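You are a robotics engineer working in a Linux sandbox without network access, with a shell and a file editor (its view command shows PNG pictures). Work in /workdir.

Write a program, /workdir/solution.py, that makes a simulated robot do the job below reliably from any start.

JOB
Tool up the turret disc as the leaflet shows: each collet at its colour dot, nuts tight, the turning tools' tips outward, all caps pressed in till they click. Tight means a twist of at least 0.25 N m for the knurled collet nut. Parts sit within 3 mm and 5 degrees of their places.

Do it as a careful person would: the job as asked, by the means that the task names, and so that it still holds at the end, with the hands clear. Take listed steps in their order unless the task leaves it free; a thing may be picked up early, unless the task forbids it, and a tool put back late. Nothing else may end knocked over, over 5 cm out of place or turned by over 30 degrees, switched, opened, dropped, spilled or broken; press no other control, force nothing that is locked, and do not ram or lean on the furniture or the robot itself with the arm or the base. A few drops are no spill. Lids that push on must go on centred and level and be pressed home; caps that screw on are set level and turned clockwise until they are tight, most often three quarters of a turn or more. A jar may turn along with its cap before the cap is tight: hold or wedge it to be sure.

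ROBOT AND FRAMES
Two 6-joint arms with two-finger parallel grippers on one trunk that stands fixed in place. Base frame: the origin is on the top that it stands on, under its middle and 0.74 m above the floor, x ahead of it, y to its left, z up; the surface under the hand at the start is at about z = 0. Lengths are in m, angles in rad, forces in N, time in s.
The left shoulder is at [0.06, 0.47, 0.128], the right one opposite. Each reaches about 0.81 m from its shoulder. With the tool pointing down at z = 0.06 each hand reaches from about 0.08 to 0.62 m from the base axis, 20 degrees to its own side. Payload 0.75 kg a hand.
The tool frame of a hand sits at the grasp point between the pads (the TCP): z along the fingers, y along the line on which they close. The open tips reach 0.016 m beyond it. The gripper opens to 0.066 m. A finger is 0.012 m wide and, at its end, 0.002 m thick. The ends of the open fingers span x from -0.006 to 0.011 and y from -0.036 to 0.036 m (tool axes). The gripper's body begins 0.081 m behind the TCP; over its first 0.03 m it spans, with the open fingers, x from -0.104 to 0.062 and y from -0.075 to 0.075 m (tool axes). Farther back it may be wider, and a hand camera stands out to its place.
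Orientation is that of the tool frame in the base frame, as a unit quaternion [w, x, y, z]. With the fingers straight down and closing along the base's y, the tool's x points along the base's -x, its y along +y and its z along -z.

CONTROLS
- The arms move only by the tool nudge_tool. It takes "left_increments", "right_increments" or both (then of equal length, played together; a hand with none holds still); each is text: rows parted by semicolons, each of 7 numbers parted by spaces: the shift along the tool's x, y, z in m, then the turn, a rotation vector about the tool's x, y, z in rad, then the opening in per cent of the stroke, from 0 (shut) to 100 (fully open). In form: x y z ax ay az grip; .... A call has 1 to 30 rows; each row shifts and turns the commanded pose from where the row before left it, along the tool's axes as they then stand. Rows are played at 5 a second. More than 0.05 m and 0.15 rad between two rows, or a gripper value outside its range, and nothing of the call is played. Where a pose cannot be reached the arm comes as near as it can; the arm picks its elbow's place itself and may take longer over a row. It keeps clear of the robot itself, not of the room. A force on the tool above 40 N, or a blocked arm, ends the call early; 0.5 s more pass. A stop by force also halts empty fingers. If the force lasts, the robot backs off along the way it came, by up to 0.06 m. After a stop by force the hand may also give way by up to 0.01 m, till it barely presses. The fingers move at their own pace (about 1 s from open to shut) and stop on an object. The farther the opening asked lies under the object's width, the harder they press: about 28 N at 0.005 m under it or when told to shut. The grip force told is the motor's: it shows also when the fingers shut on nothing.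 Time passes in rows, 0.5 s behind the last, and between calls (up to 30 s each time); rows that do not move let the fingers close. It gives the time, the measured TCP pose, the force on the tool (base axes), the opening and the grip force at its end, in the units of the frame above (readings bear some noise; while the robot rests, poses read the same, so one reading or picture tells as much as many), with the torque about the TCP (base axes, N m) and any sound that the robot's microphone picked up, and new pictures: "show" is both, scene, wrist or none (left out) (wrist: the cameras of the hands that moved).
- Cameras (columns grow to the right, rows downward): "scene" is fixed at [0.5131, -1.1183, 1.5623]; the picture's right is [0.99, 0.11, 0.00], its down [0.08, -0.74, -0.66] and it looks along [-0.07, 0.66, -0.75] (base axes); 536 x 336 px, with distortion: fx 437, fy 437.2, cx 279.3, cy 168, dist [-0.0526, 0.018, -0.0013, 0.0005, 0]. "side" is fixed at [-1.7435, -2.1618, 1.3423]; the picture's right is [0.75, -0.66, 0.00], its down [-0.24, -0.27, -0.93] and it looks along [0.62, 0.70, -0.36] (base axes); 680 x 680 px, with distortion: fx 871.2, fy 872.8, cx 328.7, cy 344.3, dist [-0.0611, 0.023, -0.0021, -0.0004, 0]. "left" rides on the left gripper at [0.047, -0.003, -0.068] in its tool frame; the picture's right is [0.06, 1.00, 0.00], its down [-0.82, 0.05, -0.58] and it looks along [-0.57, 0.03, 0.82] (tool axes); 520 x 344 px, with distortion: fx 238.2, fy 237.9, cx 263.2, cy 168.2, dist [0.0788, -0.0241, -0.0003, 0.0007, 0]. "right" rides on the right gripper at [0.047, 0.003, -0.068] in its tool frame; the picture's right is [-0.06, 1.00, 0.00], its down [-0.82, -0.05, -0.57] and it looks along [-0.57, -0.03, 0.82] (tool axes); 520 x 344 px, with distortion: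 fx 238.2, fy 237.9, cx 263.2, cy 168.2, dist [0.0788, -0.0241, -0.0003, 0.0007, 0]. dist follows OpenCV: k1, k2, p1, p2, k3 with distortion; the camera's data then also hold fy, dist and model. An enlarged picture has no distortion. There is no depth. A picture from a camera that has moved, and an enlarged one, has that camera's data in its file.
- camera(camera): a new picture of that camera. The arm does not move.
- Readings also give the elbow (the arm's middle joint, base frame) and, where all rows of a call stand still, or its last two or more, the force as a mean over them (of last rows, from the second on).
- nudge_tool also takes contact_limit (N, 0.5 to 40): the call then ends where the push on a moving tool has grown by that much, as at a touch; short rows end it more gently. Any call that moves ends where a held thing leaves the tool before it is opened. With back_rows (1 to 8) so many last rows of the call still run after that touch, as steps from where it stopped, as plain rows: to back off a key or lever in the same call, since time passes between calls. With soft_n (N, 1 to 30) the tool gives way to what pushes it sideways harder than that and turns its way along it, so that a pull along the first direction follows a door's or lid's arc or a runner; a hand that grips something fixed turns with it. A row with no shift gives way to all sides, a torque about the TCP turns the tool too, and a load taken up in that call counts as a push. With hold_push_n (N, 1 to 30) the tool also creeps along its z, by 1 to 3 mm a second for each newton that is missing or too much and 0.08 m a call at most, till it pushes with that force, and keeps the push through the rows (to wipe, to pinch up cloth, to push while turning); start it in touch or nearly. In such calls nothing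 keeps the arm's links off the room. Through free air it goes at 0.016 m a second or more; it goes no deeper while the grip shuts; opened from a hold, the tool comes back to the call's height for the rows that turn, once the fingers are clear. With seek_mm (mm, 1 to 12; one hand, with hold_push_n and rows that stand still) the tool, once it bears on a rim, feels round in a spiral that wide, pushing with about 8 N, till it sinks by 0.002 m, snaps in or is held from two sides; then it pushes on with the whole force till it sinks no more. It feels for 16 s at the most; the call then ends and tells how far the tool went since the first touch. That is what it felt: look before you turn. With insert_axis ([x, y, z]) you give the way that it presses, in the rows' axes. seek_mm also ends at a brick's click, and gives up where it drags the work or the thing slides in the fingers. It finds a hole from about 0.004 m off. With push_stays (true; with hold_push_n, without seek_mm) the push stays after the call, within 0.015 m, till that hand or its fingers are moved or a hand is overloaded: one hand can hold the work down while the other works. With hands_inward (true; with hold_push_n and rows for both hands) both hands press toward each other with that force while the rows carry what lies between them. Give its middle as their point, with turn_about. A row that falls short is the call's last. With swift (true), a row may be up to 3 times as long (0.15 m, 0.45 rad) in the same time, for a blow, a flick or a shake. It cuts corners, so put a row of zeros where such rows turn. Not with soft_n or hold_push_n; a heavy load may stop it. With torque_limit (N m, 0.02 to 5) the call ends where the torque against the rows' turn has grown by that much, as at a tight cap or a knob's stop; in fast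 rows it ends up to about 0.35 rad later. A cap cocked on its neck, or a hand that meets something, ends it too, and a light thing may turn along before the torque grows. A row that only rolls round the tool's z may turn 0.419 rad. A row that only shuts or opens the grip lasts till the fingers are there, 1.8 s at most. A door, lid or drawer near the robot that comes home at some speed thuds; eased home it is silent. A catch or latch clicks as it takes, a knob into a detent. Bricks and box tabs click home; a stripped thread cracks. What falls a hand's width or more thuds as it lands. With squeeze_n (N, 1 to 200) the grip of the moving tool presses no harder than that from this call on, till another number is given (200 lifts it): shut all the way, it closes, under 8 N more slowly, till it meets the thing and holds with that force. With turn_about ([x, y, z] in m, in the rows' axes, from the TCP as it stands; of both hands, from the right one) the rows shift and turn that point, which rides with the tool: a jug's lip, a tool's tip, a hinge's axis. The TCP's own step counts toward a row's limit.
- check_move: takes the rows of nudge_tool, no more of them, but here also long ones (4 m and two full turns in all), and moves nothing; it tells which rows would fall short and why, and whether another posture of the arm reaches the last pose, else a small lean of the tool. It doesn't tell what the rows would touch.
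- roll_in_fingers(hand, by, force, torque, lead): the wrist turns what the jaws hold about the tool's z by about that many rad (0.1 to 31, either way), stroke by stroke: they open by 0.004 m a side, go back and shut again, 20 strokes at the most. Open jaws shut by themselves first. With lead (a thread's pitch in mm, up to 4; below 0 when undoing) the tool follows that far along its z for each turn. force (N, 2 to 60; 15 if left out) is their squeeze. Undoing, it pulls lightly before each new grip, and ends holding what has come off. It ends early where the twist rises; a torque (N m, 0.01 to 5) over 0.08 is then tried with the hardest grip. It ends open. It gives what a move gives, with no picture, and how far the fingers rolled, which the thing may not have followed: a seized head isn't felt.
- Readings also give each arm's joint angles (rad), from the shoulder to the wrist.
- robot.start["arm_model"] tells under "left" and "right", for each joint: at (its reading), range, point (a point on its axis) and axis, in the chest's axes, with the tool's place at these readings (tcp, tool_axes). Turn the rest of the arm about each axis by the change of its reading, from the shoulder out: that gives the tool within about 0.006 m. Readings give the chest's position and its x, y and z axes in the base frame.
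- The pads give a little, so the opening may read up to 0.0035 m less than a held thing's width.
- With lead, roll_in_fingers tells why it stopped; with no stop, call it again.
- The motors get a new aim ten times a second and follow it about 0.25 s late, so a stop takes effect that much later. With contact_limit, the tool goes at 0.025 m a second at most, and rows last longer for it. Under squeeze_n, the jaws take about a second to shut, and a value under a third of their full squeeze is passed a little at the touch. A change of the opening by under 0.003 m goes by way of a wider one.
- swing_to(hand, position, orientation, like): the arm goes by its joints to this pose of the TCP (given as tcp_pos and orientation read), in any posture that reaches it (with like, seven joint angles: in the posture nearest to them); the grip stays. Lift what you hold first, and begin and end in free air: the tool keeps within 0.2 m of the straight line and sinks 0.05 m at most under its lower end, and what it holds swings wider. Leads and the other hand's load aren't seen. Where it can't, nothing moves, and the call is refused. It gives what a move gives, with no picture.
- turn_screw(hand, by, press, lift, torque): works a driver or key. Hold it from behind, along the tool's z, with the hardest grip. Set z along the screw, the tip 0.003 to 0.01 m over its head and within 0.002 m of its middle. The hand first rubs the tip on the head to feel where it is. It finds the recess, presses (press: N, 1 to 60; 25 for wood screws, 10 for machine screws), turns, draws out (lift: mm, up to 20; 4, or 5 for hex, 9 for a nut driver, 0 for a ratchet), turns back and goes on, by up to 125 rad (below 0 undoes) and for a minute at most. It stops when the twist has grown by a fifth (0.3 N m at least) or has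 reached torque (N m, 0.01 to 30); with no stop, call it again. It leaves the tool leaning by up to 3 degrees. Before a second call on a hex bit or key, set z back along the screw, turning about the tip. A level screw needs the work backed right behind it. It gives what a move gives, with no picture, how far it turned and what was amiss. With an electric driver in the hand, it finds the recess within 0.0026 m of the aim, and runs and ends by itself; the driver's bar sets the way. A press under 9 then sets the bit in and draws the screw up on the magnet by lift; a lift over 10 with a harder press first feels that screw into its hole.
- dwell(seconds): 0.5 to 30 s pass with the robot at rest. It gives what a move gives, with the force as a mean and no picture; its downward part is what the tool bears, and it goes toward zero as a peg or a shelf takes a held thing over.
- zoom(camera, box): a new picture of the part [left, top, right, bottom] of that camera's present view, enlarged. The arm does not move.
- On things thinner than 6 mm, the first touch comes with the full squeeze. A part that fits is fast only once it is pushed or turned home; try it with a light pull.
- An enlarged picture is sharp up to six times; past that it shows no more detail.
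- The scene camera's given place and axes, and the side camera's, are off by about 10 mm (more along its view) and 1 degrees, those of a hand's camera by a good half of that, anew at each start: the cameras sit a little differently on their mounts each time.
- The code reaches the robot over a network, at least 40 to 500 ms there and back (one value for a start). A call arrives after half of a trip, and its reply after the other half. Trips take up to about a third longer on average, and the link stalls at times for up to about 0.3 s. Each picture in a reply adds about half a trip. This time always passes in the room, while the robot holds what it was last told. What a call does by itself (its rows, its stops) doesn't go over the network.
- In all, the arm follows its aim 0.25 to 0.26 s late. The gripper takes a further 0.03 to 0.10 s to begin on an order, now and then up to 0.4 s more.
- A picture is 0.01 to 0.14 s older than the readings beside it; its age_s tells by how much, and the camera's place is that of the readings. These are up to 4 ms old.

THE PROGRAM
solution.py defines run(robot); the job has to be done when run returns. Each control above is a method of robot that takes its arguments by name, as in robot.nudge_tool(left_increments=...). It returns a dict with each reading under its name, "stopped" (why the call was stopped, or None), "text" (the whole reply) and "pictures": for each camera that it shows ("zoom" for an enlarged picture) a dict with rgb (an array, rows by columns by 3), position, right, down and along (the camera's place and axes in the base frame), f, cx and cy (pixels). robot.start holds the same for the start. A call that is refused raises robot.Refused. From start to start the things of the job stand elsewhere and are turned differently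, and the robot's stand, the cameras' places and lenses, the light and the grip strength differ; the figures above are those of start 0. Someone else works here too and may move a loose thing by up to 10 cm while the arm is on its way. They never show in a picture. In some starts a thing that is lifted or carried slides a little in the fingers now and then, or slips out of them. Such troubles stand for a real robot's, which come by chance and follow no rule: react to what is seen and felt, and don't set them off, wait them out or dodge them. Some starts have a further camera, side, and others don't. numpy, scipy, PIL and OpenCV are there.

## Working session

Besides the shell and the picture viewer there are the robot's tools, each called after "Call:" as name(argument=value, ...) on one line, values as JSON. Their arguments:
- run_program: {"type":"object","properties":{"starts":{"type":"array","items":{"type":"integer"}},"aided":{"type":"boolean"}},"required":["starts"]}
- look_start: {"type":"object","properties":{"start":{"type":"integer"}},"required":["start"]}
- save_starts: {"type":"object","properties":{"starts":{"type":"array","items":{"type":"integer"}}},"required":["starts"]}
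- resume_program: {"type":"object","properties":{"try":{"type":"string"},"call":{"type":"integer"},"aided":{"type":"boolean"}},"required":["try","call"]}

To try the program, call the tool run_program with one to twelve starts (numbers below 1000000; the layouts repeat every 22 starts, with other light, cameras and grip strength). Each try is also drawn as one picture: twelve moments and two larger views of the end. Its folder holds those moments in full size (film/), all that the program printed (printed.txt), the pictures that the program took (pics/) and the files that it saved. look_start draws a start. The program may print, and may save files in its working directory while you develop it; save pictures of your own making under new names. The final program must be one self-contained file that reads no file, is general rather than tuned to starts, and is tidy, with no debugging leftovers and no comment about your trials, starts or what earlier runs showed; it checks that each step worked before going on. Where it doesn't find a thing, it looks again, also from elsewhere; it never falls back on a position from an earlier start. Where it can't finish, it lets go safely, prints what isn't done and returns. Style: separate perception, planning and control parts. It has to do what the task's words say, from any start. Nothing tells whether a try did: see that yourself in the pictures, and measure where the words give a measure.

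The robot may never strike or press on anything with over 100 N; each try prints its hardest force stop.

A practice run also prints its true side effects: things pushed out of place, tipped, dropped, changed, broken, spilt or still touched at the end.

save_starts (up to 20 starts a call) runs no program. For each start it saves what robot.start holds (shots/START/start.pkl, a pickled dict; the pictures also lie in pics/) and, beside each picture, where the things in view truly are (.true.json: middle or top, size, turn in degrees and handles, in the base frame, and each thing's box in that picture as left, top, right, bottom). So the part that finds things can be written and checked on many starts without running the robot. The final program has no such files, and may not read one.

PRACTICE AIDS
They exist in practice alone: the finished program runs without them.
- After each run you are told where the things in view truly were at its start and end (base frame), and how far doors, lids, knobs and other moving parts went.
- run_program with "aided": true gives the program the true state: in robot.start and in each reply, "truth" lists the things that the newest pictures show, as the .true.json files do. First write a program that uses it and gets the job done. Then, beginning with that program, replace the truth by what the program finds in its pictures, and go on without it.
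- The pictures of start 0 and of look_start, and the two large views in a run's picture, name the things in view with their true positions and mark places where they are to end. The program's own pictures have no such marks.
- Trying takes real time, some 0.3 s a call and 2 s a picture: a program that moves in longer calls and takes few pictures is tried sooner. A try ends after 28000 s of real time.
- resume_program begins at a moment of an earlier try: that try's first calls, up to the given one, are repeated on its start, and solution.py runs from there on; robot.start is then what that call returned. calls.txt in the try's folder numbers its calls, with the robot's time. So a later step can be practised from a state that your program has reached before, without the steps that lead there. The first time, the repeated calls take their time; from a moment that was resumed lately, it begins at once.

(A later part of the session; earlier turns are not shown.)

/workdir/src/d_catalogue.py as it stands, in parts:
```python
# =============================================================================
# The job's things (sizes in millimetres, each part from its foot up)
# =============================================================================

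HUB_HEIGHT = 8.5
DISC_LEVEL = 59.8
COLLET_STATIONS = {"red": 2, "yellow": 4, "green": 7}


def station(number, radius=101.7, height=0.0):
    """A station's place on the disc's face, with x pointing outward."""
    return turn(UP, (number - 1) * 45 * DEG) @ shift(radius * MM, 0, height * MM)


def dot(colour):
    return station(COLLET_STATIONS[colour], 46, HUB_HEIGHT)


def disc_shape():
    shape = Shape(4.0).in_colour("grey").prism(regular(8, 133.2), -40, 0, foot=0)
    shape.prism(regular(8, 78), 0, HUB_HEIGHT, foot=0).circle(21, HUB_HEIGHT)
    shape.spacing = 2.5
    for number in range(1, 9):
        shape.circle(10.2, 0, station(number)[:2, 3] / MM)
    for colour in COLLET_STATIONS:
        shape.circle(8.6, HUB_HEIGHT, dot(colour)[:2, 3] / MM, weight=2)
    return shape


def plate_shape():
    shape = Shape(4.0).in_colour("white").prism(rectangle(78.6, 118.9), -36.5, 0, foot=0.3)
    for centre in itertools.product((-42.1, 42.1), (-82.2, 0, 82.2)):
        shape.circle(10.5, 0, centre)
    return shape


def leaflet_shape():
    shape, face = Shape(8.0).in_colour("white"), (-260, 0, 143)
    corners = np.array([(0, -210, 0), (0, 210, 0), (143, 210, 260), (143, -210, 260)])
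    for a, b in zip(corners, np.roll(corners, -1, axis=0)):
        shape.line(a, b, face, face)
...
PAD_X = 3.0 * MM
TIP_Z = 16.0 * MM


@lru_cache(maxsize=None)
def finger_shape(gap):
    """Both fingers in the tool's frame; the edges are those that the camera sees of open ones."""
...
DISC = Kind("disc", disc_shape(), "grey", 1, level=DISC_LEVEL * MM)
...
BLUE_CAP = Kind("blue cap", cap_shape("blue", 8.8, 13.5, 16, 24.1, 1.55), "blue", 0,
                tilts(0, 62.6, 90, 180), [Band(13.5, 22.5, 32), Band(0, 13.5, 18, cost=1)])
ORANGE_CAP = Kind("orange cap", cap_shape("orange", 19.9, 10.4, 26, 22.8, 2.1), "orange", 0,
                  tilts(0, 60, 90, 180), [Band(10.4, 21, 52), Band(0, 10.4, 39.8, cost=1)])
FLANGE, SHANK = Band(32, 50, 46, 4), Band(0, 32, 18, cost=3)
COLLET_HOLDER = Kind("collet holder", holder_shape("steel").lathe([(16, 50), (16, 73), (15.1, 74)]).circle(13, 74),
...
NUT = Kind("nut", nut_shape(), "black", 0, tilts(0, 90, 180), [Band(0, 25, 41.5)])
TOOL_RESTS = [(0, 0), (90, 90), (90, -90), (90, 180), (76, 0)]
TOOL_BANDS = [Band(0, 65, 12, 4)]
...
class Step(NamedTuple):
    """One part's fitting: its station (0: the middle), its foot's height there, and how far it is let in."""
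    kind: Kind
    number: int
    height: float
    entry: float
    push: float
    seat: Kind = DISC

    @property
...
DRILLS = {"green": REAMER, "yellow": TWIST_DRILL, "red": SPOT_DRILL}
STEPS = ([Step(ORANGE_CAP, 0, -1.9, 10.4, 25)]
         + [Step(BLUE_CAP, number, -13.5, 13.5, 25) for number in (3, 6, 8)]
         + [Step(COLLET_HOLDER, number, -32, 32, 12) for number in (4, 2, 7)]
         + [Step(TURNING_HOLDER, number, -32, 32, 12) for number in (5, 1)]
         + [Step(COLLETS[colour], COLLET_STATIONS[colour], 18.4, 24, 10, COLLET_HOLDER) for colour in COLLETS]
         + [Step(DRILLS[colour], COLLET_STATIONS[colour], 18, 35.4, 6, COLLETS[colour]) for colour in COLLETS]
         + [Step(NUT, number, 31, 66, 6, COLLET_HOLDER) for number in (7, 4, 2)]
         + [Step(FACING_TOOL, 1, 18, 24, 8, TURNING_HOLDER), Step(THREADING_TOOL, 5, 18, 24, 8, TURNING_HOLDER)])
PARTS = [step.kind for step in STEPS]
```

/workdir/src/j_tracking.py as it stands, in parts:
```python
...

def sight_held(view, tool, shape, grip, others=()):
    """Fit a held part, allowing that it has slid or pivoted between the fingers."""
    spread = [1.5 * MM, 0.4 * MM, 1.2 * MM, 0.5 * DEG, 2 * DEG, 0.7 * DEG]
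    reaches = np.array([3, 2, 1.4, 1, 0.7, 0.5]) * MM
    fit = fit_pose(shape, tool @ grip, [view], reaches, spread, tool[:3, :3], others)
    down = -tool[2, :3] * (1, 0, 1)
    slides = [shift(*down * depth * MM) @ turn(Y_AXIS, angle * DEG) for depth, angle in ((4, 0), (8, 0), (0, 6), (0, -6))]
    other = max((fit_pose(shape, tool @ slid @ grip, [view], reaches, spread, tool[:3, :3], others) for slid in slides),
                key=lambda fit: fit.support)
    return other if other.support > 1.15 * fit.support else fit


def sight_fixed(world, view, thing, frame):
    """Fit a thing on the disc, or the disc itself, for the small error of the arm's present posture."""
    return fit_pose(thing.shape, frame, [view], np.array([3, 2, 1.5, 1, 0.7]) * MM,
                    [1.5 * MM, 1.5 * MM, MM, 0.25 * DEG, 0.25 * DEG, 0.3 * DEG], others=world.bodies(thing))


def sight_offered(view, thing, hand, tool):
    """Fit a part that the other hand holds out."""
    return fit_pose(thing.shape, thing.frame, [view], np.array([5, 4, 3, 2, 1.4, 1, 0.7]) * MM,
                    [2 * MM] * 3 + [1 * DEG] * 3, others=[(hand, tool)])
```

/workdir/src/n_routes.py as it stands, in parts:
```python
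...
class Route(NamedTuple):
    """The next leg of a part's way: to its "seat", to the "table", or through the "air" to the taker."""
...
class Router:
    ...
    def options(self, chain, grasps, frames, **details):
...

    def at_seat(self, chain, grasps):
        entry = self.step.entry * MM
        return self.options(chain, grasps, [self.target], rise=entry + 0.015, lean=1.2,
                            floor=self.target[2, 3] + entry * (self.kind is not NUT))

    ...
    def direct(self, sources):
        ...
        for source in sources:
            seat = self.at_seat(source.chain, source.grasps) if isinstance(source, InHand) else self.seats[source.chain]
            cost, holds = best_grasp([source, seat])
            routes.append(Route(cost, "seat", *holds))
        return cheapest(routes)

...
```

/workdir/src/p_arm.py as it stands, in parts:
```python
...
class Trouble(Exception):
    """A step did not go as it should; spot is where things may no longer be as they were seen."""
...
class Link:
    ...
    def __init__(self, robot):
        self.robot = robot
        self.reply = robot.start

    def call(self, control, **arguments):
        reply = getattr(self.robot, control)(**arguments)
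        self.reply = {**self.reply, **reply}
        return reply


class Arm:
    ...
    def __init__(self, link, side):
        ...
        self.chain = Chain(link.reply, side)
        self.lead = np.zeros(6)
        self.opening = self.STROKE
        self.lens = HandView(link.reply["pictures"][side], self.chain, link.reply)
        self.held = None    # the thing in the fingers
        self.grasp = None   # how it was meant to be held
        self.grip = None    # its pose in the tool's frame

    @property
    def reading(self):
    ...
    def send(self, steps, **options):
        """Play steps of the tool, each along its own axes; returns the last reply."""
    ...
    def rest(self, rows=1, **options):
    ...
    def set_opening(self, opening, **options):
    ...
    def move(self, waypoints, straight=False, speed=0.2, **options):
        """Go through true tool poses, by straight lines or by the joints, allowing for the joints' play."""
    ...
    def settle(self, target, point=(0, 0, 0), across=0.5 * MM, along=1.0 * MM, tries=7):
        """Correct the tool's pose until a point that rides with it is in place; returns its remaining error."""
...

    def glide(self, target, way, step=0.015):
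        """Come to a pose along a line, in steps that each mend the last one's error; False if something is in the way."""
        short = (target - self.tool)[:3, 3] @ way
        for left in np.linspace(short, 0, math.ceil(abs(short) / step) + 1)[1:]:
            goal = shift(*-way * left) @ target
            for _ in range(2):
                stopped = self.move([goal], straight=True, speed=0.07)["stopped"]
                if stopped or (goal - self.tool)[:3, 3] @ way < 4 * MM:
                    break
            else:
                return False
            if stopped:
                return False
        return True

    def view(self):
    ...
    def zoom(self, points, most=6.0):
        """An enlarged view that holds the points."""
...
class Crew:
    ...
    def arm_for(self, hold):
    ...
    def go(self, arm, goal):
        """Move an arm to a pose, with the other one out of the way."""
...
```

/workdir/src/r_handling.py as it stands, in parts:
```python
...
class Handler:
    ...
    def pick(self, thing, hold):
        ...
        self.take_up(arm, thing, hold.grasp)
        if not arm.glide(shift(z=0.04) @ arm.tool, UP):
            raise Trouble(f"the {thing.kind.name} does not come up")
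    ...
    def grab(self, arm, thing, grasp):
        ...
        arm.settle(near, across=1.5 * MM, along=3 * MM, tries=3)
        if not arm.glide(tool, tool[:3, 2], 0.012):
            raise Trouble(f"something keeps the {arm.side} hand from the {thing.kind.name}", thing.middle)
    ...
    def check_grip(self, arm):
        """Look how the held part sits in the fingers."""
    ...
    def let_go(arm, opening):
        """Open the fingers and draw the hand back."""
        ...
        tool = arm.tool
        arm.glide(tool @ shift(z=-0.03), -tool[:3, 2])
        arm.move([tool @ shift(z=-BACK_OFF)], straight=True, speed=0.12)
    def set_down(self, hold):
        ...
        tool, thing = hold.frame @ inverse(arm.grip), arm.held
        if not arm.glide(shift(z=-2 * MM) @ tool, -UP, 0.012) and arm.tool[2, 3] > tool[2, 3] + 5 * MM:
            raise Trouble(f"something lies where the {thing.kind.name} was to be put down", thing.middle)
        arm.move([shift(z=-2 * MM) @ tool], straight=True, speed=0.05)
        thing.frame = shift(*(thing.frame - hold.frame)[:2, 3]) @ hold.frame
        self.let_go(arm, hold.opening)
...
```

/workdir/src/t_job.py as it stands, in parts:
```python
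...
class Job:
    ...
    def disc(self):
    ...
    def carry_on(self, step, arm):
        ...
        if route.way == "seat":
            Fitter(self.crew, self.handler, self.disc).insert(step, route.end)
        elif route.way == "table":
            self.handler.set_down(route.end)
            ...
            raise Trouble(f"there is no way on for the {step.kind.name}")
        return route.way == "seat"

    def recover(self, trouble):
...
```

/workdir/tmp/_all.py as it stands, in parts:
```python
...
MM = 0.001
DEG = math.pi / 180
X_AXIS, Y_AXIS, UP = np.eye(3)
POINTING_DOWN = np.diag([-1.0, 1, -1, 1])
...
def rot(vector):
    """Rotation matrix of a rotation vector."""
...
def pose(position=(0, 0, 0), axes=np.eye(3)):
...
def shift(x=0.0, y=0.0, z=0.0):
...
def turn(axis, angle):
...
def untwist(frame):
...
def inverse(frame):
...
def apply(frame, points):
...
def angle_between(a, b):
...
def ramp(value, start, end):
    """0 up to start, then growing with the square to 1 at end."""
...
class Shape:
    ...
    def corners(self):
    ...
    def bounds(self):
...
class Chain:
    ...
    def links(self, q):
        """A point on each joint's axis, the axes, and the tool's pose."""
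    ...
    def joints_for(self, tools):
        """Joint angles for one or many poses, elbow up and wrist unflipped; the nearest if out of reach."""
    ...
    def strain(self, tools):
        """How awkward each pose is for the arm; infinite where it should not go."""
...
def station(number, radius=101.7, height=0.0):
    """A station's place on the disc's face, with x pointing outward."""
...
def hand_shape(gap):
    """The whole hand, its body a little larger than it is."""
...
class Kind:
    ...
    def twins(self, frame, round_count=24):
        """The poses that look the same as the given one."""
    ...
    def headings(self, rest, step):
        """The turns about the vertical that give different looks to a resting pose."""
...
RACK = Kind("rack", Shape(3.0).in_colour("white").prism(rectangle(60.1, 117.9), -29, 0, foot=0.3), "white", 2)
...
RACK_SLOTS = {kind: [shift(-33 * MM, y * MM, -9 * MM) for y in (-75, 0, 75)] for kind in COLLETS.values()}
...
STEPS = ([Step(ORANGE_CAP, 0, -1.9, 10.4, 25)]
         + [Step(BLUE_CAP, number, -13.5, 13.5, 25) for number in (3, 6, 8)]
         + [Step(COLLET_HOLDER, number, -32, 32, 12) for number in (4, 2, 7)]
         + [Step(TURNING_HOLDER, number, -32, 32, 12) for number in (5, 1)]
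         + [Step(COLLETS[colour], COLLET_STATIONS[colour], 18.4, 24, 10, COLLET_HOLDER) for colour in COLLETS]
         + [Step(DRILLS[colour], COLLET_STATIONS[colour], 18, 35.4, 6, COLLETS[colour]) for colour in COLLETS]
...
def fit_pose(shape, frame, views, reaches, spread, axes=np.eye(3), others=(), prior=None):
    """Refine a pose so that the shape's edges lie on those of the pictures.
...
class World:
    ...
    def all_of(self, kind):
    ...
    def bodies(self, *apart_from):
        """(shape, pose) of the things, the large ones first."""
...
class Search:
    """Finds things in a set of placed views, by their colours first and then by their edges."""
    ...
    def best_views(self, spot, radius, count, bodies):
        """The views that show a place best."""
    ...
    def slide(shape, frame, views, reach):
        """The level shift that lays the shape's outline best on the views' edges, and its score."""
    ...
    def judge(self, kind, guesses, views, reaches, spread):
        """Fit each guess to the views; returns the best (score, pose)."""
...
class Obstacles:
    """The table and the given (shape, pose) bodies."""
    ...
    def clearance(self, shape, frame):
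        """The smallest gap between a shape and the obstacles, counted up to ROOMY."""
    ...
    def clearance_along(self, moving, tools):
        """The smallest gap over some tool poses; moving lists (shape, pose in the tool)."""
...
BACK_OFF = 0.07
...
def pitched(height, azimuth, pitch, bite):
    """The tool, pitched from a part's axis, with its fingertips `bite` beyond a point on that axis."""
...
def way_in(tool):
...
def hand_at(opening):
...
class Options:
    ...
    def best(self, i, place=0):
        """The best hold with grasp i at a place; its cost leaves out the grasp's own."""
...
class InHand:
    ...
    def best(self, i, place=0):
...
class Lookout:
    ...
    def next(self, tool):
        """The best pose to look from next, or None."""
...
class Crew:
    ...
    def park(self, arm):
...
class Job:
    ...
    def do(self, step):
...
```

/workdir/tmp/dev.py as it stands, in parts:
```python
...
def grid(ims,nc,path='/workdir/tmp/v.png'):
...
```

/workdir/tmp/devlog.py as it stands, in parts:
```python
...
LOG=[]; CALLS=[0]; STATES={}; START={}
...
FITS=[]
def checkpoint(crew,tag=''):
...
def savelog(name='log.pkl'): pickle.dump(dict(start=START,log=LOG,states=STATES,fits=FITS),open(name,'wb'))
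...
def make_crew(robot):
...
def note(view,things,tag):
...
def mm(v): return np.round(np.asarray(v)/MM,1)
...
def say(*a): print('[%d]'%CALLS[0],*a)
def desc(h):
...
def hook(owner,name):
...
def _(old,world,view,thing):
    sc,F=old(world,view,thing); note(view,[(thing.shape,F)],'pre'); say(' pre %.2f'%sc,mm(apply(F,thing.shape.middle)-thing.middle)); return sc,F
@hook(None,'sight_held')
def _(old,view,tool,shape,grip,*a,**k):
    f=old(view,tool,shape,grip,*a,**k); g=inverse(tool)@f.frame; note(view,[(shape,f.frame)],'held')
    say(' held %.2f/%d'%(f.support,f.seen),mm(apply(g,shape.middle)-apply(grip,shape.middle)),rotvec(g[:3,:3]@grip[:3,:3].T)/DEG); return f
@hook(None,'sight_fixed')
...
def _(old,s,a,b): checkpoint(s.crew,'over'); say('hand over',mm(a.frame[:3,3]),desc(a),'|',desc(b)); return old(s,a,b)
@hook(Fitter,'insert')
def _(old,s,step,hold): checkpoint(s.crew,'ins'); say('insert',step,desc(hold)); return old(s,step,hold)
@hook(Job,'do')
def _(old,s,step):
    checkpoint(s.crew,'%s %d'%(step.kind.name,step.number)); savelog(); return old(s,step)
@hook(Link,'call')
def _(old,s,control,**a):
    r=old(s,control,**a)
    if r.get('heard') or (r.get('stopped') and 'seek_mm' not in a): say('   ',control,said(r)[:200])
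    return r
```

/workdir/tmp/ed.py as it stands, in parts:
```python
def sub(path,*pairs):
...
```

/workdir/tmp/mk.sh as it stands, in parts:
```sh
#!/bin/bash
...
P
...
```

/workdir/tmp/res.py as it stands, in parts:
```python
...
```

```bash
cd /workdir; cat > tmp/t29.py <<'E'
exec(open('/workdir/tmp/rv.py').read())
R=Run('020_start112'); W=R.world(320); rack=W.all_of(RACK)[0]
W.things=[t for t in W.things if t.kind not in RACK_SLOTS]
V=[R.view(n) for n in(71,72,73,75,76,77)]
S=Search(W,V); best={}
for kind in RACK_SLOTS:
    row=[]
    for slot in np.vstack([f@RACK_SLOTS[kind] for f in RACK.twins(rack.frame)]):
        views=S.best_views(apply(slot,(0,0,.04)),.015,3,W.bodies())
        if not views: row.append('-'); continue
        g=[S.slide(kind.shape,slot@turn(UP,a),views,5*MM) for a in kind.headings(slot,90*DEG)]
        g=[f for _,f in sorted(g,key=lambda x:-x[0])[:2]]
        s,F=S.judge(kind,g,views,(3,2,1.2),[3*MM,3*MM,MM,1.5*DEG,1.5*DEG,5*DEG]); row.append('%.2f/%d'%(s,len(views)))
        if s>best.get(kind,(0,))[0]: best[kind]=(s,F)
    print(kind.name,*row)
grid([big(v,[(RACK.shape,rack.frame)]+[(k.shape,F) for k,(s,F) in best.items()],1.05) for v in V],3)
E
python tmp/t29.py
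```

```text
red collet 0.20/3 0.24/3 0.62/3 0.34/2 0.16/3 0.12/3
yellow collet 0.20/3 0.72/3 0.29/3 0.28/2 0.36/3 0.16/3
green collet 0.62/3 0.22/3 0.28/3 0.32/2 0.36/3 0.12/3
spot drill 0.20/3 0.29/3 0.00/3 0.00/3 0.51/2 0.00/3 0.00/3 0.32/3 0.00/3 0.00/3
twist drill 0.32/3 0.32/3 0.49/3 0.54/3 0.16/2 0.17/3 0.30/3 0.19/3 0.12/3 0.30/3
reamer 0.36/3 0.28/3 0.61/3 0.36/3 0.29/2 0.18/3 0.31/3 0.18/3 0.13/3 0.27/3
facing tool 0.52/3 0.63/3 0.35/3 0.38/3 0.17/2 0.15/3 0.25/3 0.28/3 0.15/3 0.25/3
threading tool 0.47/3 0.41/3 0.33/3 0.28/3 0.26/2 0.19/3 0.23/3 0.20/3 0.14/3 0.26/3
```

View /workdir/tmp/v.png

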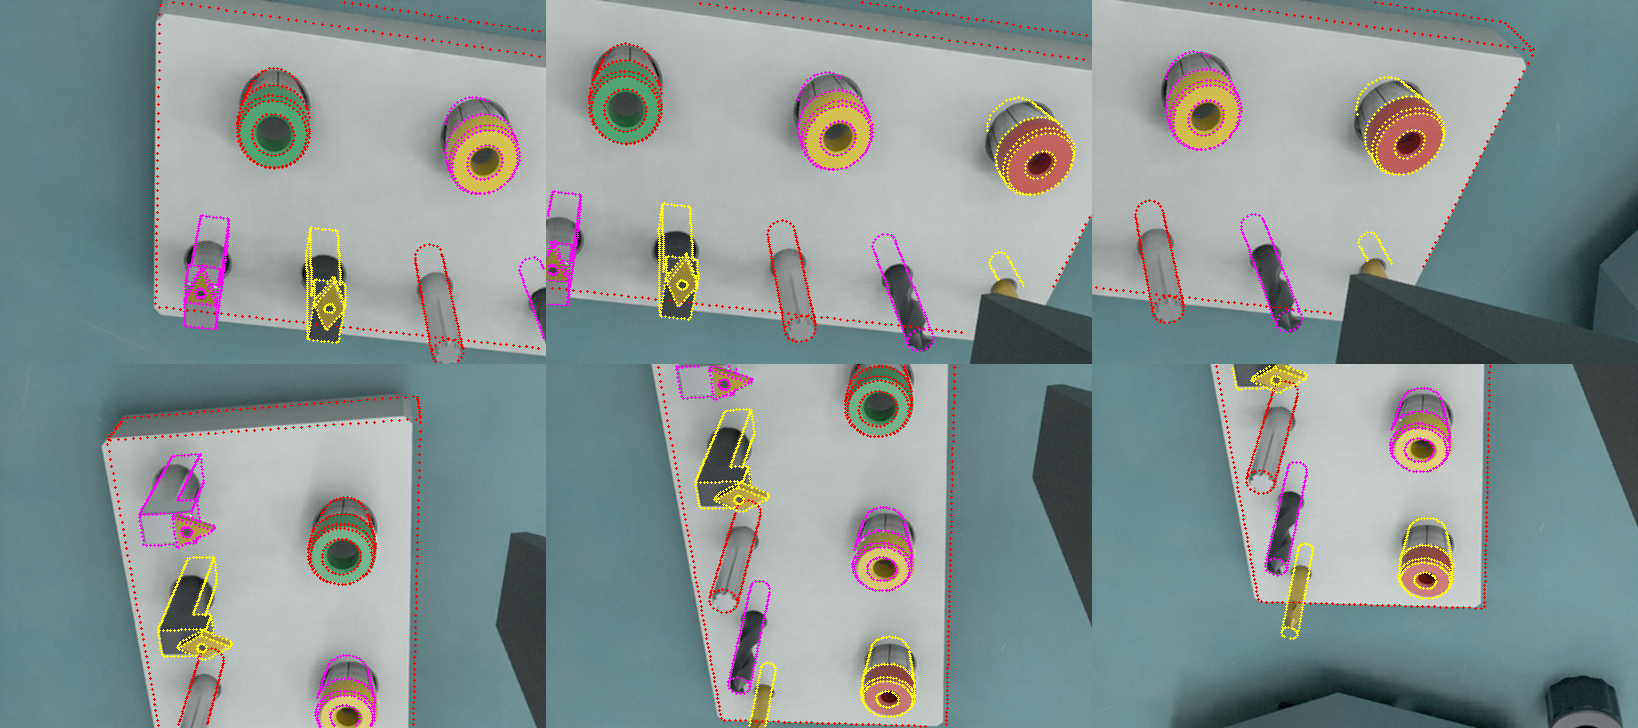

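```bash
cd /workdir; cp -r src tmp/src_ctx4; cat tmp/ed.py; python - <<'E'
exec(open('tmp/ed.py').read())
sub('src/p_arm.py',
('''        self.reply = robot.start

''','''        self.reply = robot.start
        self.snaps = 0

'''),
('''        self.reply = {**self.reply, **reply}
''','''        self.reply = {**self.reply, **reply}
        self.snaps += "snap" in str(reply.get("heard"))
'''),
('''        self.lead = np.zeros(6)
        self.opening = self.STROKE
''','''        self.lead = np.zeros(6)
        self.lag = np.zeros(3)   # how far the last move fell short, beyond what the play explains
        self.opening = self.STROKE
'''),
('''        self.lead = np.zeros(6)
        reply = self.send(steps, **options)
        if not reply["stopped"]:
            self.lead = np.clip(goal + lead - chain.joints_for(self.reading), -self.PLAY, self.PLAY)
        return reply
''','''        self.lead = np.zeros(6)
        reply = self.send(steps, **options)
        if not reply["stopped"]:
            reached = chain.joints_for(self.reading)
            self.lead = np.clip(goal + lead - reached, -self.PLAY, self.PLAY)
            self.lag = (chain.links(goal + lead)[2] - chain.links(reached + self.lead)[2])[:3, 3]
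        return reply
'''),
('''    def glide(self, target, way, step=0.015):
        """Come to a pose along a line, in steps that each mend the last one's error; False if something is in the way."""
        short = (target - self.tool)[:3, 3] @ way
        for left in np.linspace(short, 0, math.ceil(abs(short) / step) + 1)[1:]:
            goal = shift(*-way * left) @ target
            for _ in range(2):
                stopped = self.move([goal], straight=True, speed=0.07)["stopped"]
                if stopped or (goal - self.tool)[:3, 3] @ way < 4 * MM:
                    break
            else:
                return False
            if stopped:
                return False
        return True
''','''    def glide(self, target, way, step=0.012, give=0.007):
        """Come to a pose along a line, in steps that each mend the last one's error.

        Returns False, with the push taken off, where something holds the tool back by more than give.
        """
        behind, short = 0.0, (target - self.tool)[:3, 3] @ way
        for _ in range(math.ceil(abs(short) / step) + 8):
            left = short * (1 - 1 / max(1, math.ceil(short / step)))
            if self.move([shift(*-way * left) @ target], straight=True, speed=0.07)["stopped"]:
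                return False
            behind, short = max(0.0, behind + self.lag @ way), (target - self.tool)[:3, 3] @ way
            if behind > give:
                self.send([untwist(shift(*-way @ self.tool[:3, :3] * min(behind, 0.04)))])
                return False
            if short < 2 * MM:
                break
        return short < 4 * MM
'''))
sub('src/d_catalogue.py',
('''    """One part's fitting: its station (0: the middle), its foot's height there, and how far it is let in."""
    kind: Kind
    number: int
    height: float
    entry: float
    push: float
    seat: Kind = DISC
''','''    """One part's fitting: its station (0: the middle), and its foot's height above the disc there.

    entry is how far it is let in, and proud how much of that is left when its own weight has done its part.
    """
    kind: Kind
    number: int
    height: float
    entry: float
    proud: float = 0.0
    seat: Kind = DISC
'''),
('-1.9, 10.4, 25)','-1.9, 10.4, 3)'),('-13.5, 13.5, 25)','-13.5, 13.5, 3)'),
('COLLET_HOLDER, number, -32, 32, 12)','COLLET_HOLDER, number, -32, 32)'),('TURNING_HOLDER, number, -32, 32, 12)','TURNING_HOLDER, number, -32, 32)'),
('18.4, 24, 10,','18.4, 24, 0,'),('18, 35.4, 6,','18, 35.4, 0,'),('31, 66, 6,','31, 66, 5.5,'),
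('1, 18, 24, 8, TURN','1, 18, 24, 0, TURN'),('5, 18, 24, 8, TURN','5, 18, 24, 0, TURN'))
sub('src/j_tracking.py',
('''def sight_held(view, tool, shape, grip, others=()):
    """Fit a held part, allowing that it has slid or pivoted between the fingers."""
    spread = [1.5 * MM, 0.4 * MM, 1.2 * MM, 0.5 * DEG, 2 * DEG, 0.7 * DEG]
    reaches = np.array([3, 2, 1.4, 1, 0.7, 0.5]) * MM
    fit = fit_pose(shape, tool @ grip, [view], reaches, spread, tool[:3, :3], others)
    down = -tool[2, :3] * (1, 0, 1)
    slides = [shift(*down * depth * MM) @ turn(Y_AXIS, angle * DEG) for depth, angle in ((4, 0), (8, 0), (0, 6), (0, -6))]
    other = max((fit_pose(shape, tool @ slid @ grip, [view], reaches, spread, tool[:3, :3], others) for slid in slides),
                key=lambda fit: fit.support)
    return other if other.support > 1.15 * fit.support else fit
''','''def sight_held(view, tool, shape, grip, others=()):
    """Fit a held part, allowing that it has slid or pivoted between the fingers."""
    def fit(x, z, angle, reaches=(2, 1.4, 1, 0.7, 0.5)):
        slid = shift(x * MM, 0, z * MM) @ PAD @ turn(Y_AXIS, angle * DEG) @ inverse(PAD)
        return fit_pose(shape, tool @ slid @ grip, [view], np.array(reaches) * MM,
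                        [1.5 * MM, 0.4 * MM, 1.5 * MM, 0.5 * DEG, 2 * DEG, 0.7 * DEG], tool[:3, :3], others)

    best = max((fit(x, z, 0) for x, z in ((0, 0), (1.5, 0), (-1.5, 0), (0, 2), (0, -2))), key=lambda found: found.support)
    down = -tool[2, [0, 2]]
    far = itertools.product((0, 4, 8, -4), (0, 7, -7, 15, -15, 25, -25)) if best.support < 0.5 else ((4, 0), (8, 0))
    other = max((fit(*down * depth, angle, (3, 2, 1.4, 1, 0.7, 0.5)) for depth, angle in far), key=lambda found: found.support)
    return other if other.support > 1.15 * best.support else best


def sight_seated(world, view, thing, place, heights):
    """Fit a part that is on its seat's axis, starting from each of some heights above its place; the best (fit, height)."""
    fits = [fit_pose(thing.shape, shift(z=height * MM) @ place, [view], np.array([2.5, 2, 1.4, 1, 0.7]) * MM,
                     [0.6 * MM, 0.6 * MM, 1.5 * MM, DEG, DEG, 2 * DEG], others=world.bodies(thing)) for height in heights]
    best = max(fits, key=lambda fit: fit.support * (1.15 if fit is fits[0] else 1))
    return best, (apply(best.frame, thing.shape.middle) - apply(place, thing.shape.middle))[2] / MM
'''))
sub('src/d_catalogue.py',('TIP_Z = 16.0 * MM\n','TIP_Z = 16.0 * MM\nPAD = shift(PAD_X, 0, TIP_Z - 5 * MM)\n'))
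sub('src/n_routes.py',
('''        entry = self.step.entry * MM
        return self.options(chain, grasps, [self.target], rise=entry + 0.015, lean=1.2,
''','''        entry = self.step.entry * MM
        return self.options(chain, grasps, [shift(z=short) @ self.target], rise=entry + 0.015 - short, lean=1.2,
'''),
('def at_seat(self, chain, grasps):','def at_seat(self, chain, grasps, short=0.0):'),
('seat = self.at_seat(source.chain, source.grasps) if isinstance(source, InHand) else','seat = self.at_seat(source.chain, source.grasps, 3 * MM) if isinstance(source, InHand) else'),
('''            routes.append(Route(cost, "seat", *holds))
''','''            routes.append(Route(cost, "seat", *holds))
'''))
open('src/o_strokes.py','w').write('''# =============================================================================
# Planning: turning a nut
# =============================================================================

STROKE_STEP = 15 * DEG


def plan_stroke(chains, obstacles, frame):
    """The best chain, and its run of tool poses clockwise round a seated nut; (None, None) if no hand gets at it."""
    best = (np.inf, None, None)
    for pitch, chain in itertools.product(sorted(range(-35, 36, 5), key=abs), chains):
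        if 0.08 * abs(pitch) > best[0]:
            break
        grasp = pitched(17 * MM, 0, pitch * DEG, 7 * MM) @ shift(2 * MM)
        tools = np.array([frame @ turn(UP, -k * STROKE_STEP) @ grasp for k in range(24)])
        costs = np.maximum(chain.strain(tools), chain.strain(tools @ shift(z=-BACK_OFF * 0.7)))
        for k in np.flatnonzero(np.isfinite(costs)):
            room = obstacles.clearance_along(hand_at(NUT_OPENING), way_in(tools[k]))
            costs[k] += 1.5 * ramp(room, 8 * MM, 2 * MM) if room > 2 * MM else np.inf
        joints = chain.joints_for(tools)
        for first, count in itertools.product(range(24), range(3, 16)):
            run = np.arange(first, first + count) % 24
            cost = 0.08 * abs(pitch) + costs[run].max() + 12 / (count - 1)
            if cost < best[0] and np.abs(np.diff(joints[run], axis=0)).max() < 0.45:
                best = (cost, chain, tools[run])
    return best[1:]
''')
sub('src/d_catalogue.py',('TOOL_RESTS = [','NUT_OPENING = 54\nNUT_LEAD = 1.7\nTOOL_RESTS = ['))
open('src/s_fitter.py','w').write('''# =============================================================================
# Control: seating the parts
# =============================================================================

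class Fitter:
    """Does one step's work at the disc."""

    PROBES = [(0, 0), (0, 0), (1.5, 0), (-1.5, 0), (0, 1.5), (0, -1.5), (3, 0), (-3, 0)]
    CAP_PUSH = 25

    def __init__(self, crew, handler, step):
        self.crew, self.world, self.handler, self.step = crew, crew.world, handler, step
        self.disc = self.world.all_of(DISC)[0]
        self.place = self.disc.frame @ step.place

    def sight_seat(self, arm):
        """The small motion from where the seat is held to be to where this hand sees it."""
        error = sight_fixed(self.world, arm.view(), self.disc, self.disc.frame).frame @ inverse(self.disc.frame)
        if self.step.seat is not DISC:
            seat = min(self.world.all_of(self.step.seat), key=lambda thing: np.linalg.norm((thing.frame - self.place)[:2, 3]))
            view = arm.zoom(apply(seat.frame, seat.shape.corners[seat.shape.corners[:, 2] > 0.02]), 4)
            error = sight_fixed(self.world, view, seat, error @ seat.frame).frame @ inverse(seat.frame)
        return error

    def above(self, arm, target, height):
        """The tool's pose with the held part that many millimetres over the target."""
        return shift(z=height * MM) @ target @ inverse(arm.grip)

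    def insert(self, hold):
        """Put the held part in its seat; False if it has moved so in the fingers that its way must be planned anew."""
        arm, step = self.crew.arm_for(hold), self.step
        thing, planned = arm.held, arm.grip
        self.place = shift(z=(self.place - hold.frame)[2, 3]) @ hold.frame
        self.crew.go(arm, self.above(arm, self.place, step.entry + 18))
        for probe in self.PROBES:
            self.handler.check_grip(arm)
            if np.abs(apply(arm.grip, thing.shape.corners) - apply(planned, thing.shape.corners)).max() > 7 * MM:
                return False
            if self.lower(arm, probe):
                break
            arm.glide(self.above(arm, self.place, step.entry + 12), UP, give=0.03)
        else:
            raise Trouble(f"the {thing.kind.name} does not go in")
        snaps = self.crew.link.snaps
        if step.kind in CAPS:
            self.press(arm)
        thing.frame = self.place
        self.handler.let_go(arm, hold.opening)
        if step.kind in CAPS:
            self.snap_in(arm, thing, snaps)
        self.inspect(arm, thing, step.proud * (step.kind is NUT))
        thing.fitted = True
        return True

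    def lower(self, arm, probe):
        """Let the held part down into its seat, aiming off by the probe; whether it went in."""
        step = self.step
        arm.glide(self.above(arm, self.place, step.entry + 9), -UP, give=0.02)
        target = self.sight_seat(arm) @ self.place
        across = arm.tool[:3, 1]
        target = shift(*(probe[0] * np.cross(across, UP) + probe[1] * across) * MM) @ target
        arm.settle(self.above(arm, target, step.entry + 4), point=arm.grip[:3, 3], across=0.5 * MM, along=2 * MM, tries=5)
        if step.kind is NUT:
            arm.glide(self.above(arm, target, 15), -UP, 0.012, 0.005)
        else:
            arm.glide(self.above(arm, target, step.entry - 6), -UP, 0.005, 0.004)
        if (arm.held.frame - target)[2, 3] / MM < max(step.entry - 3.5, 0):
            arm.glide(self.above(arm, target, step.proud - 3), -UP, 0.007, 0.007)
        return (arm.held.frame - target)[2, 3] / MM < step.proud + 4

    def press(self, arm):
        arm.lead[:] = 0
        arm.rest(12, hold_push_n=self.CAP_PUSH, insert_axis=[float(value) for value in -arm.tool[2, :3]])

    def snap_in(self, arm, thing, snaps):
        """Press on a cap with shut fingers until it has clicked."""
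        for _ in range(3):
            if self.crew.link.snaps > snaps:
                return
            self.inspect(arm, thing, self.step.proud, 4)
            axes = arm.tool[:3, :3]
            tips = finger_shape(0).corners @ axes.T
            lowest = tips[tips[:, 2] < tips[:, 2].min() + 2 * MM].mean(axis=0)
            tool = pose(apply(thing.frame, (0, 0, thing.shape.bounds[1, 2])) - lowest, axes)
            arm.set_opening(0)
            arm.move([shift(z=0.02) @ tool], straight=True, speed=0.1)
            arm.settle(shift(z=0.012) @ tool, across=MM, along=3 * MM, tries=3)
            arm.glide(tool, -UP, 0.005, 0.005)
            self.press(arm)
            arm.glide(shift(z=0.03) @ tool, UP, give=0.03)
            arm.opening = arm.STROKE
            arm.move([tool @ shift(z=-BACK_OFF)], straight=True, speed=0.1)
        if self.crew.link.snaps == snaps:
            raise Trouble(f"the {thing.kind.name} does not click in")

    def inspect(self, arm, thing, expected, tolerance=2.5):
        """Look that the part stands on its seat's axis, so many millimetres above its place; returns its height."""
        top = shift(z=self.step.entry * MM * 0.3) @ self.place
        view = arm.zoom(np.vstack([apply(frame, thing.shape.corners * (1.3, 1.3, 1)) for frame in (self.place, top)]), 4)
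        heights = [expected, *np.arange(0, min(self.step.entry, 36) + 3, 4)]
        fit, height = sight_seated(self.world, view, thing, self.place, heights)
        if fit.support < 0.3 or abs(height - expected) > tolerance:
            raise Trouble(f"the {thing.kind.name} does not sit right", thing.middle)
        return height

    def tighten(self, nut):
        """Screw a nut down, stroke by stroke, until it resists."""
        chain, tools = plan_stroke([arm.chain for arm in self.crew.arms], Obstacles(self.world.bodies(nut)), self.place)
        if chain is None:
            raise Trouble("no hand gets at the nut")
        arm = next(arm for arm in self.crew.arms if arm.chain is chain)
        arm.opening = NUT_OPENING
        self.crew.go(arm, tools[0] @ shift(z=-BACK_OFF))
        height = self.inspect(arm, nut, self.step.proud / 2, self.step.proud)
        stops = tools[np.linspace(0, len(tools) - 1, len(tools) // 6 + 2).astype(int)]
        sweep = (len(tools) - 1) * STROKE_STEP
        arm.glide(shift(z=height * MM) @ tools[0], tools[0][:3, 2])
        for _ in range(math.ceil(32 / sweep)):
            arm.settle(shift(z=height * MM) @ tools[0], across=0.8 * MM, along=2 * MM, tries=3)
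            arm.set_opening(0)
            height = max(0.0, height - NUT_LEAD * sweep / (2 * math.pi))
            reply = arm.move(list(shift(z=(height - 2) * MM) @ stops[1:]), straight=True, torque_limit=0.3)
            if reply["stopped"]:
                return arm, tools
            arm.set_opening(NUT_OPENING)
            arm.move(list(shift(z=height * MM) @ stops[-2::-1]), straight=True)
        raise Trouble("the nut does not come tight")
''')
sub('src/d_catalogue.py',('FLANGE, SHANK =','CAPS = (BLUE_CAP, ORANGE_CAP)\nFLANGE, SHANK ='))
sub('src/t_job.py',
('''            Fitter(self.crew, self.handler, self.disc).insert(step, route.end)
        elif route.way == "table":''','''            return Fitter(self.crew, self.handler, step).insert(route.end)
        if route.way == "table":'''),
('''        return route.way == "seat"
''','''        return False
'''))
sub('src/r_handling.py',
('if not arm.glide(shift(z=0.04) @ arm.tool, UP):','if not arm.glide(shift(z=0.04) @ arm.tool, UP, 0.014, 0.025):'),
('if not arm.glide(tool, tool[:3, 2], 0.012):','if not arm.glide(tool, tool[:3, 2], 0.008):'),
('arm.glide(tool @ shift(z=-0.03), -tool[:3, 2])','arm.glide(tool @ shift(z=-0.03), -tool[:3, 2], 0.016, 0.02)'),
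('''        if not arm.glide(shift(z=-2 * MM) @ tool, -UP, 0.012) and arm.tool[2, 3] > tool[2, 3] + 5 * MM:
            raise Trouble(f"something lies where the {thing.kind.name} was to be put down", thing.middle)
        arm.move([shift(z=-2 * MM) @ tool], straight=True, speed=0.05)
''','''        arm.glide(shift(z=5 * MM) @ tool, -UP)
        arm.glide(shift(z=-4 * MM) @ tool, -UP, 0.005, 0.004)
        if arm.tool[2, 3] > tool[2, 3] + 5 * MM:
            raise Trouble(f"something lies where the {thing.kind.name} was to be put down", thing.middle)
'''))
E
```

```text
def sub(path,*pairs):
    path='/workdir/src/'+path if '/' not in path else path
    s=open(path).read()
    for a,b in pairs:
        assert s.count(a)==1,(path,a,s.count(a))
        s=s.replace(a,b)
    open(path,'w').write(s)
```

```bash
cd /workdir; python - <<'E'
s=open('tmp/devlog.py').read()
i=s.index("@hook(Fitter,'insert')"); s=s[:i]
s=s.replace("say(' held %.2f/%d'","FITS.append((CALLS[0],'held',f.frame)); say(' held %.2f/%d'").replace("say(' pre %.2f'%sc,","FITS.append((CALLS[0],'pre',F,thing.kind.name)); say(' pre %.2f'%sc,")
s+='''@hook(Fitter,'insert')
def _(old,s,hold): checkpoint(s.crew,'ins'); say('insert',s.step,desc(hold)); return old(s,hold)
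@hook(Fitter,'tighten')
def _(old,s,nut): checkpoint(s.crew,'screw'); return old(s,nut)
@hook(Job,'do')
def _(old,s,step):
    checkpoint(s.crew,'%s %d'%(step.kind.name,step.number)); savelog(); return old(s,step)
class Abort(BaseException): pass
BUDGET=[1500,14]; TROUBLES=[]
@hook(Job,'recover')
def _(old,s,trouble):
    TROUBLES.append(trouble); checkpoint(s.crew,'trouble')
    if len(TROUBLES)>BUDGET[1]: raise Abort()
    return old(s,trouble)
@hook(Link,'call')
def _(old,s,control,**a):
    if len(LOG)>BUDGET[0]: raise Abort()
    r=old(s,control,**a)
    if r.get('heard') or r.get('stopped'): say('   ',r.get('heard') or '',(r.get('stopped') or '')[:70])
    return r
TRACE=[]
@hook(Arm,'move')
def _(old,s,*a,**k):
    r=old(s,*a,**k)
    if s.held: TRACE.append((s.held.frame.copy(),s.lag.copy()))
    return r
@hook(Fitter,'lower')
def _(old,s,arm,probe):
    del TRACE[:]; ok=old(s,arm,probe); T=s.error@s.place; ax=np.array([np.cross(arm.tool[:3,1],UP),arm.tool[:3,1],UP])
    rows=['%.1f,%.1f,%.0f'%tuple(ax@(F-T)[:3,3]/MM)+('(%.0f)'%(-l[2]/MM) if l[2]<-MM else '') for F,l in TRACE if (F-T)[2,3]<(s.step.entry+6)*MM]
    say(' lower',ok,' '.join(rows)); return ok
@hook(Fitter,'sight_seat')
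def _(old,s,arm): s.error=old(s,arm); return s.error
@hook(None,'sight_seated')
def _(old,world,view,thing,place,heights):
    f,h=old(world,view,thing,place,heights); note(view,[(thing.shape,f.frame)],'done'); FITS.append((CALLS[0],'done',f.frame,thing.kind.name))
    say(' done %.2f/%d h%.1f'%(f.support,f.seen,h),mm(apply(f.frame,thing.shape.middle)-apply(place,thing.shape.middle))[:2],'tilt %.1f'%(angle_between(f.frame[:3,2],UP)/DEG)); return f,h
'''
open('tmp/devlog.py','w').write(s)
E
cat > tmp/e7.py <<'E'
def probe(job):
    crew=job.crew; arm=crew.arms[1]; D=job.disc.frame; out=(D@station(2))[:3,0]; edge=D[:3,3]+out*.1332; a=math.atan2(out[1],out[0])
    arm.set_opening(0)
    for name,yaw in(('y',90),('+x',0),('-x',180)):
        tools=[pose(edge,rot(UP*(a+yaw*DEG+k*math.pi))@POINTING_DOWN[:3,:3]) for k in ((0,1) if name=='y' else (0,))]
        T=min(tools,key=lambda T:arm.chain.strain(T))
        if not np.isfinite(arm.chain.strain(T)): say(name,'unreachable'); continue
        crew.go(arm,shift(*out*.045)@shift(z=.06)@T)
        for depth in(5,15,27,40,54):
            A=shift(z=(16-depth)*MM)@T
            arm.move([shift(*out*.042)@A],straight=True); arm.settle(shift(*out*.042)@A,tries=2)
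            H=hand_shape(0); O=Obstacles([(DISC.shape,D)],False)
            arm.glide(shift(*-out*.005)@A,-out,.005,.006)
            say(name,depth,'touch at %.1f, depth %.1f, model clearance %.1f'%((arm.tool[:3,3]-edge)@out/MM,16-(arm.tool[2,3]-edge[2])/MM,O.clearance(H,arm.tool)/MM),np.round(arm.tool[:3,:3].T@out,1),arm.force)
            arm.move([shift(*out*.042)@A],straight=True)
        arm.move([shift(*out*.045)@shift(z=.06)@T],straight=True)
    crew.park(arm)
def run(robot):
    crew,resumed=make_crew(robot); job=Job(crew); W=crew.world
    try:
        probe(job)
        for step in STEPS[sum(t.fitted for t in W.things):15]: job.do(step)
        checkpoint(crew,'end')
    except (Exception,Abort): traceback.print_exc()
    savelog()
E
python tmp/res.py 020_start111 110; tmp/mk.sh tmp/devlog.py tmp/resume.py tmp/e7.py
```

```text
2648 solution.py
```

Call:
resume_program(try="020_start111", call=110)

```text
start 111: the program ran to its end; ended at 1686 s after 808 calls; force stops 0; side effects: none; picture: runs/021_start111/film.png
truly, at the start (base frame, m): collet holder middle [0.293, 0.531, 0.037], turned 135.0 degrees; red collet middle [0.31, -0.167, 0.038], turned -73.0 degrees; gold spot drill middle [0.366, -0.128, 0.037], turned -73.0 degrees; collet holder middle [0.092, 0.189, 0.037], turned -68.0 degrees; yellow collet middle [0.332, -0.239, 0.038], turned -73.0 degrees; black twist drill middle [0.381, -0.174, 0.042], turned -73.0 degrees; collet holder middle [0.498, 0.437, 0.037], turned 160.0 degrees; green collet middle [0.354, -0.311, 0.038], turned -73.0 degrees; silver reamer middle [0.395, -0.219, 0.041], turned -73.0 degrees; turning holder middle [0.451, 0.201, 0.037], turned -72.0 degrees; black facing tool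 middle [0.401, -0.268, 0.039], turned -73.0 degrees; turning holder middle [0.184, 0.2, 0.037], turned 93.0 degrees; silver threading tool middle [0.416, -0.314, 0.039], turned -73.0 degrees; knurled collet nut middle [0.091, -0.08, 0.013], turned 152.0 degrees; knurled collet nut middle [0.037, -0.201, 0.013], turned 91.0 degrees; knurled collet nut middle [0.128, -0.256, 0.013], turned -170.0 degrees
truly, at the end (base frame, m): collet holder middle [0.293, 0.531, 0.037], turned 135.0 degrees; red collet middle [0.31, -0.167, 0.038], turned -73.0 degrees; gold spot drill middle [0.366, -0.128, 0.037], turned -73.0 degrees; collet holder middle [0.092, 0.189, 0.037], turned -68.0 degrees; yellow collet middle [0.332, -0.239, 0.038], turned -73.0 degrees; black twist drill middle [0.381, -0.174, 0.042], turned -73.0 degrees; collet holder middle [0.498, 0.437, 0.037], turned 160.0 degrees; green collet middle [0.354, -0.311, 0.038], turned -73.0 degrees; silver reamer middle [0.395, -0.219, 0.041], turned -73.0 degrees; turning holder middle [0.451, 0.201, 0.037], turned -72.0 degrees; black facing tool middle [0.401, -0.268, 0.039], turned -73.0 degrees; turning holder middle [0.184, 0.2, 0.037], turned 93.0 degrees; silver threading tool middle [0.416, -0.314, 0.039], turned -73.0 degrees; knurled collet nut middle [0.091, -0.08, 0.013], turned 152.0 degrees; knurled collet nut middle [0.037, -0.201, 0.013], turned 91.0 degrees; knurled collet nut middle [0.128, -0.256, 0.013], turned -170.0 degrees
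0,12 -0.3,-0.8,17 0.6,-0.3,19 -0.8,0.2,10 0.2,0.2,10 0.2,-0.2,7 0.4,0.2,4 0.4,0.0,1(3)
[418]     snap 
[424]  done 0.71/121 h3.2 [ 1.  -0.1] tilt 0.1
the blue cap at station 3: the blue cap does not sit right
[459] pick blue cap [268.6 -52.3  73.4] up -1.0 l p160 h11 w18 c0.1 o34
[462]  pre 0.60 [ 0.5  0.5 -0.2]
the blue cap at station 3: the fingers shut to 30 mm on the blue cap
[513] pick blue cap [268.5 -52.6  73.7] up -1.0 l p160 h11 w18 c0.1 o34
[516]  pre 0.62 [ 0.8  0.5 -0.2]
the blue cap at station 3: the fingers shut to 0 mm on the blue cap
[566] pick blue cap [268.6 -52.4  73.6] up -1.0 l p160 h11 w18 c0.1 o34
[569]  pre 0.60 [ 0.4  0.7 -0.2]
the blue cap at station 3: the fingers shut to 0 mm on the blue cap
[619] pick blue cap [268.5 -52.5  73.8] up -1.0 l p160 h11 w18 c0.1 o34
[622]  pre 0.58 [ 0.6  0.6 -0.2]
the blue cap at station 3: the fingers shut to 0 mm on the blue cap
[673] pick blue cap [268.4 -52.6  74.4] up -1.0 l p160 h11 w18 c0.1 o34
[676]  pre 0.55 [ 0.5  1.  -0.3]
the blue cap at station 3: something keeps the left hand from the blue cap
[719] pick blue cap [268.6 -52.4  73.9] up -1.0 l p160 h11 w18 c0.1 o34
[722]  pre 0.58 [ 0.3  0.7 -0.3]
the blue cap at station 3: something keeps the left hand from the blue cap
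[764] pick blue cap [268.6 -52.5  73.4] up -1.0 l p160 h11 w18 c0.1 o34
[767]  pre 0.58 [ 0.8  0.7 -0.1]
the blue cap at station 3: the fingers shut to 0 mm on the blue cap
[819] pick blue cap [268.5 -52.5  73.6] up -1.0 l p160 h11 w18 c0.1 o34
[822]  pre 0.61 [ 0.8  0.7 -0.1]
the blue cap at station 3: the fingers shut to 0 mm on the blue cap
[872] pick blue cap [268.5 -52.6  74.1] up -1.0 l p160 h11 w18 c0.1 o34
[875]  pre 0.58 [ 0.5  0.8 -0.3]
the blue cap at station 3: something keeps the left hand from the blue cap
Traceback (most recent call last):
  File "solution.py", line 2645, in run
    for step in STEPS[sum(t.fitted for t in W.things):15]: job.do(step)
                                                           ~~~~~~^^^^^^
  File "solution.py", line 2555, in <lambda>
    new=lambda *a,**k: f(old,*a,**k)
                       ~^^^^^^^^^^^^
  File "solution.py", line 2588, in _
    checkpoint(s.crew,'%s %d'%(step.kind.name,step.number)); savelog(); return old(s,step)
                                                                               ~~~^^^^^^^^
  File "solution.py", line 2505, in do
    raise Trouble(f"{step} could not be fitted")
<run_path>.Trouble: the blue cap at station 3 could not be fitted
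```

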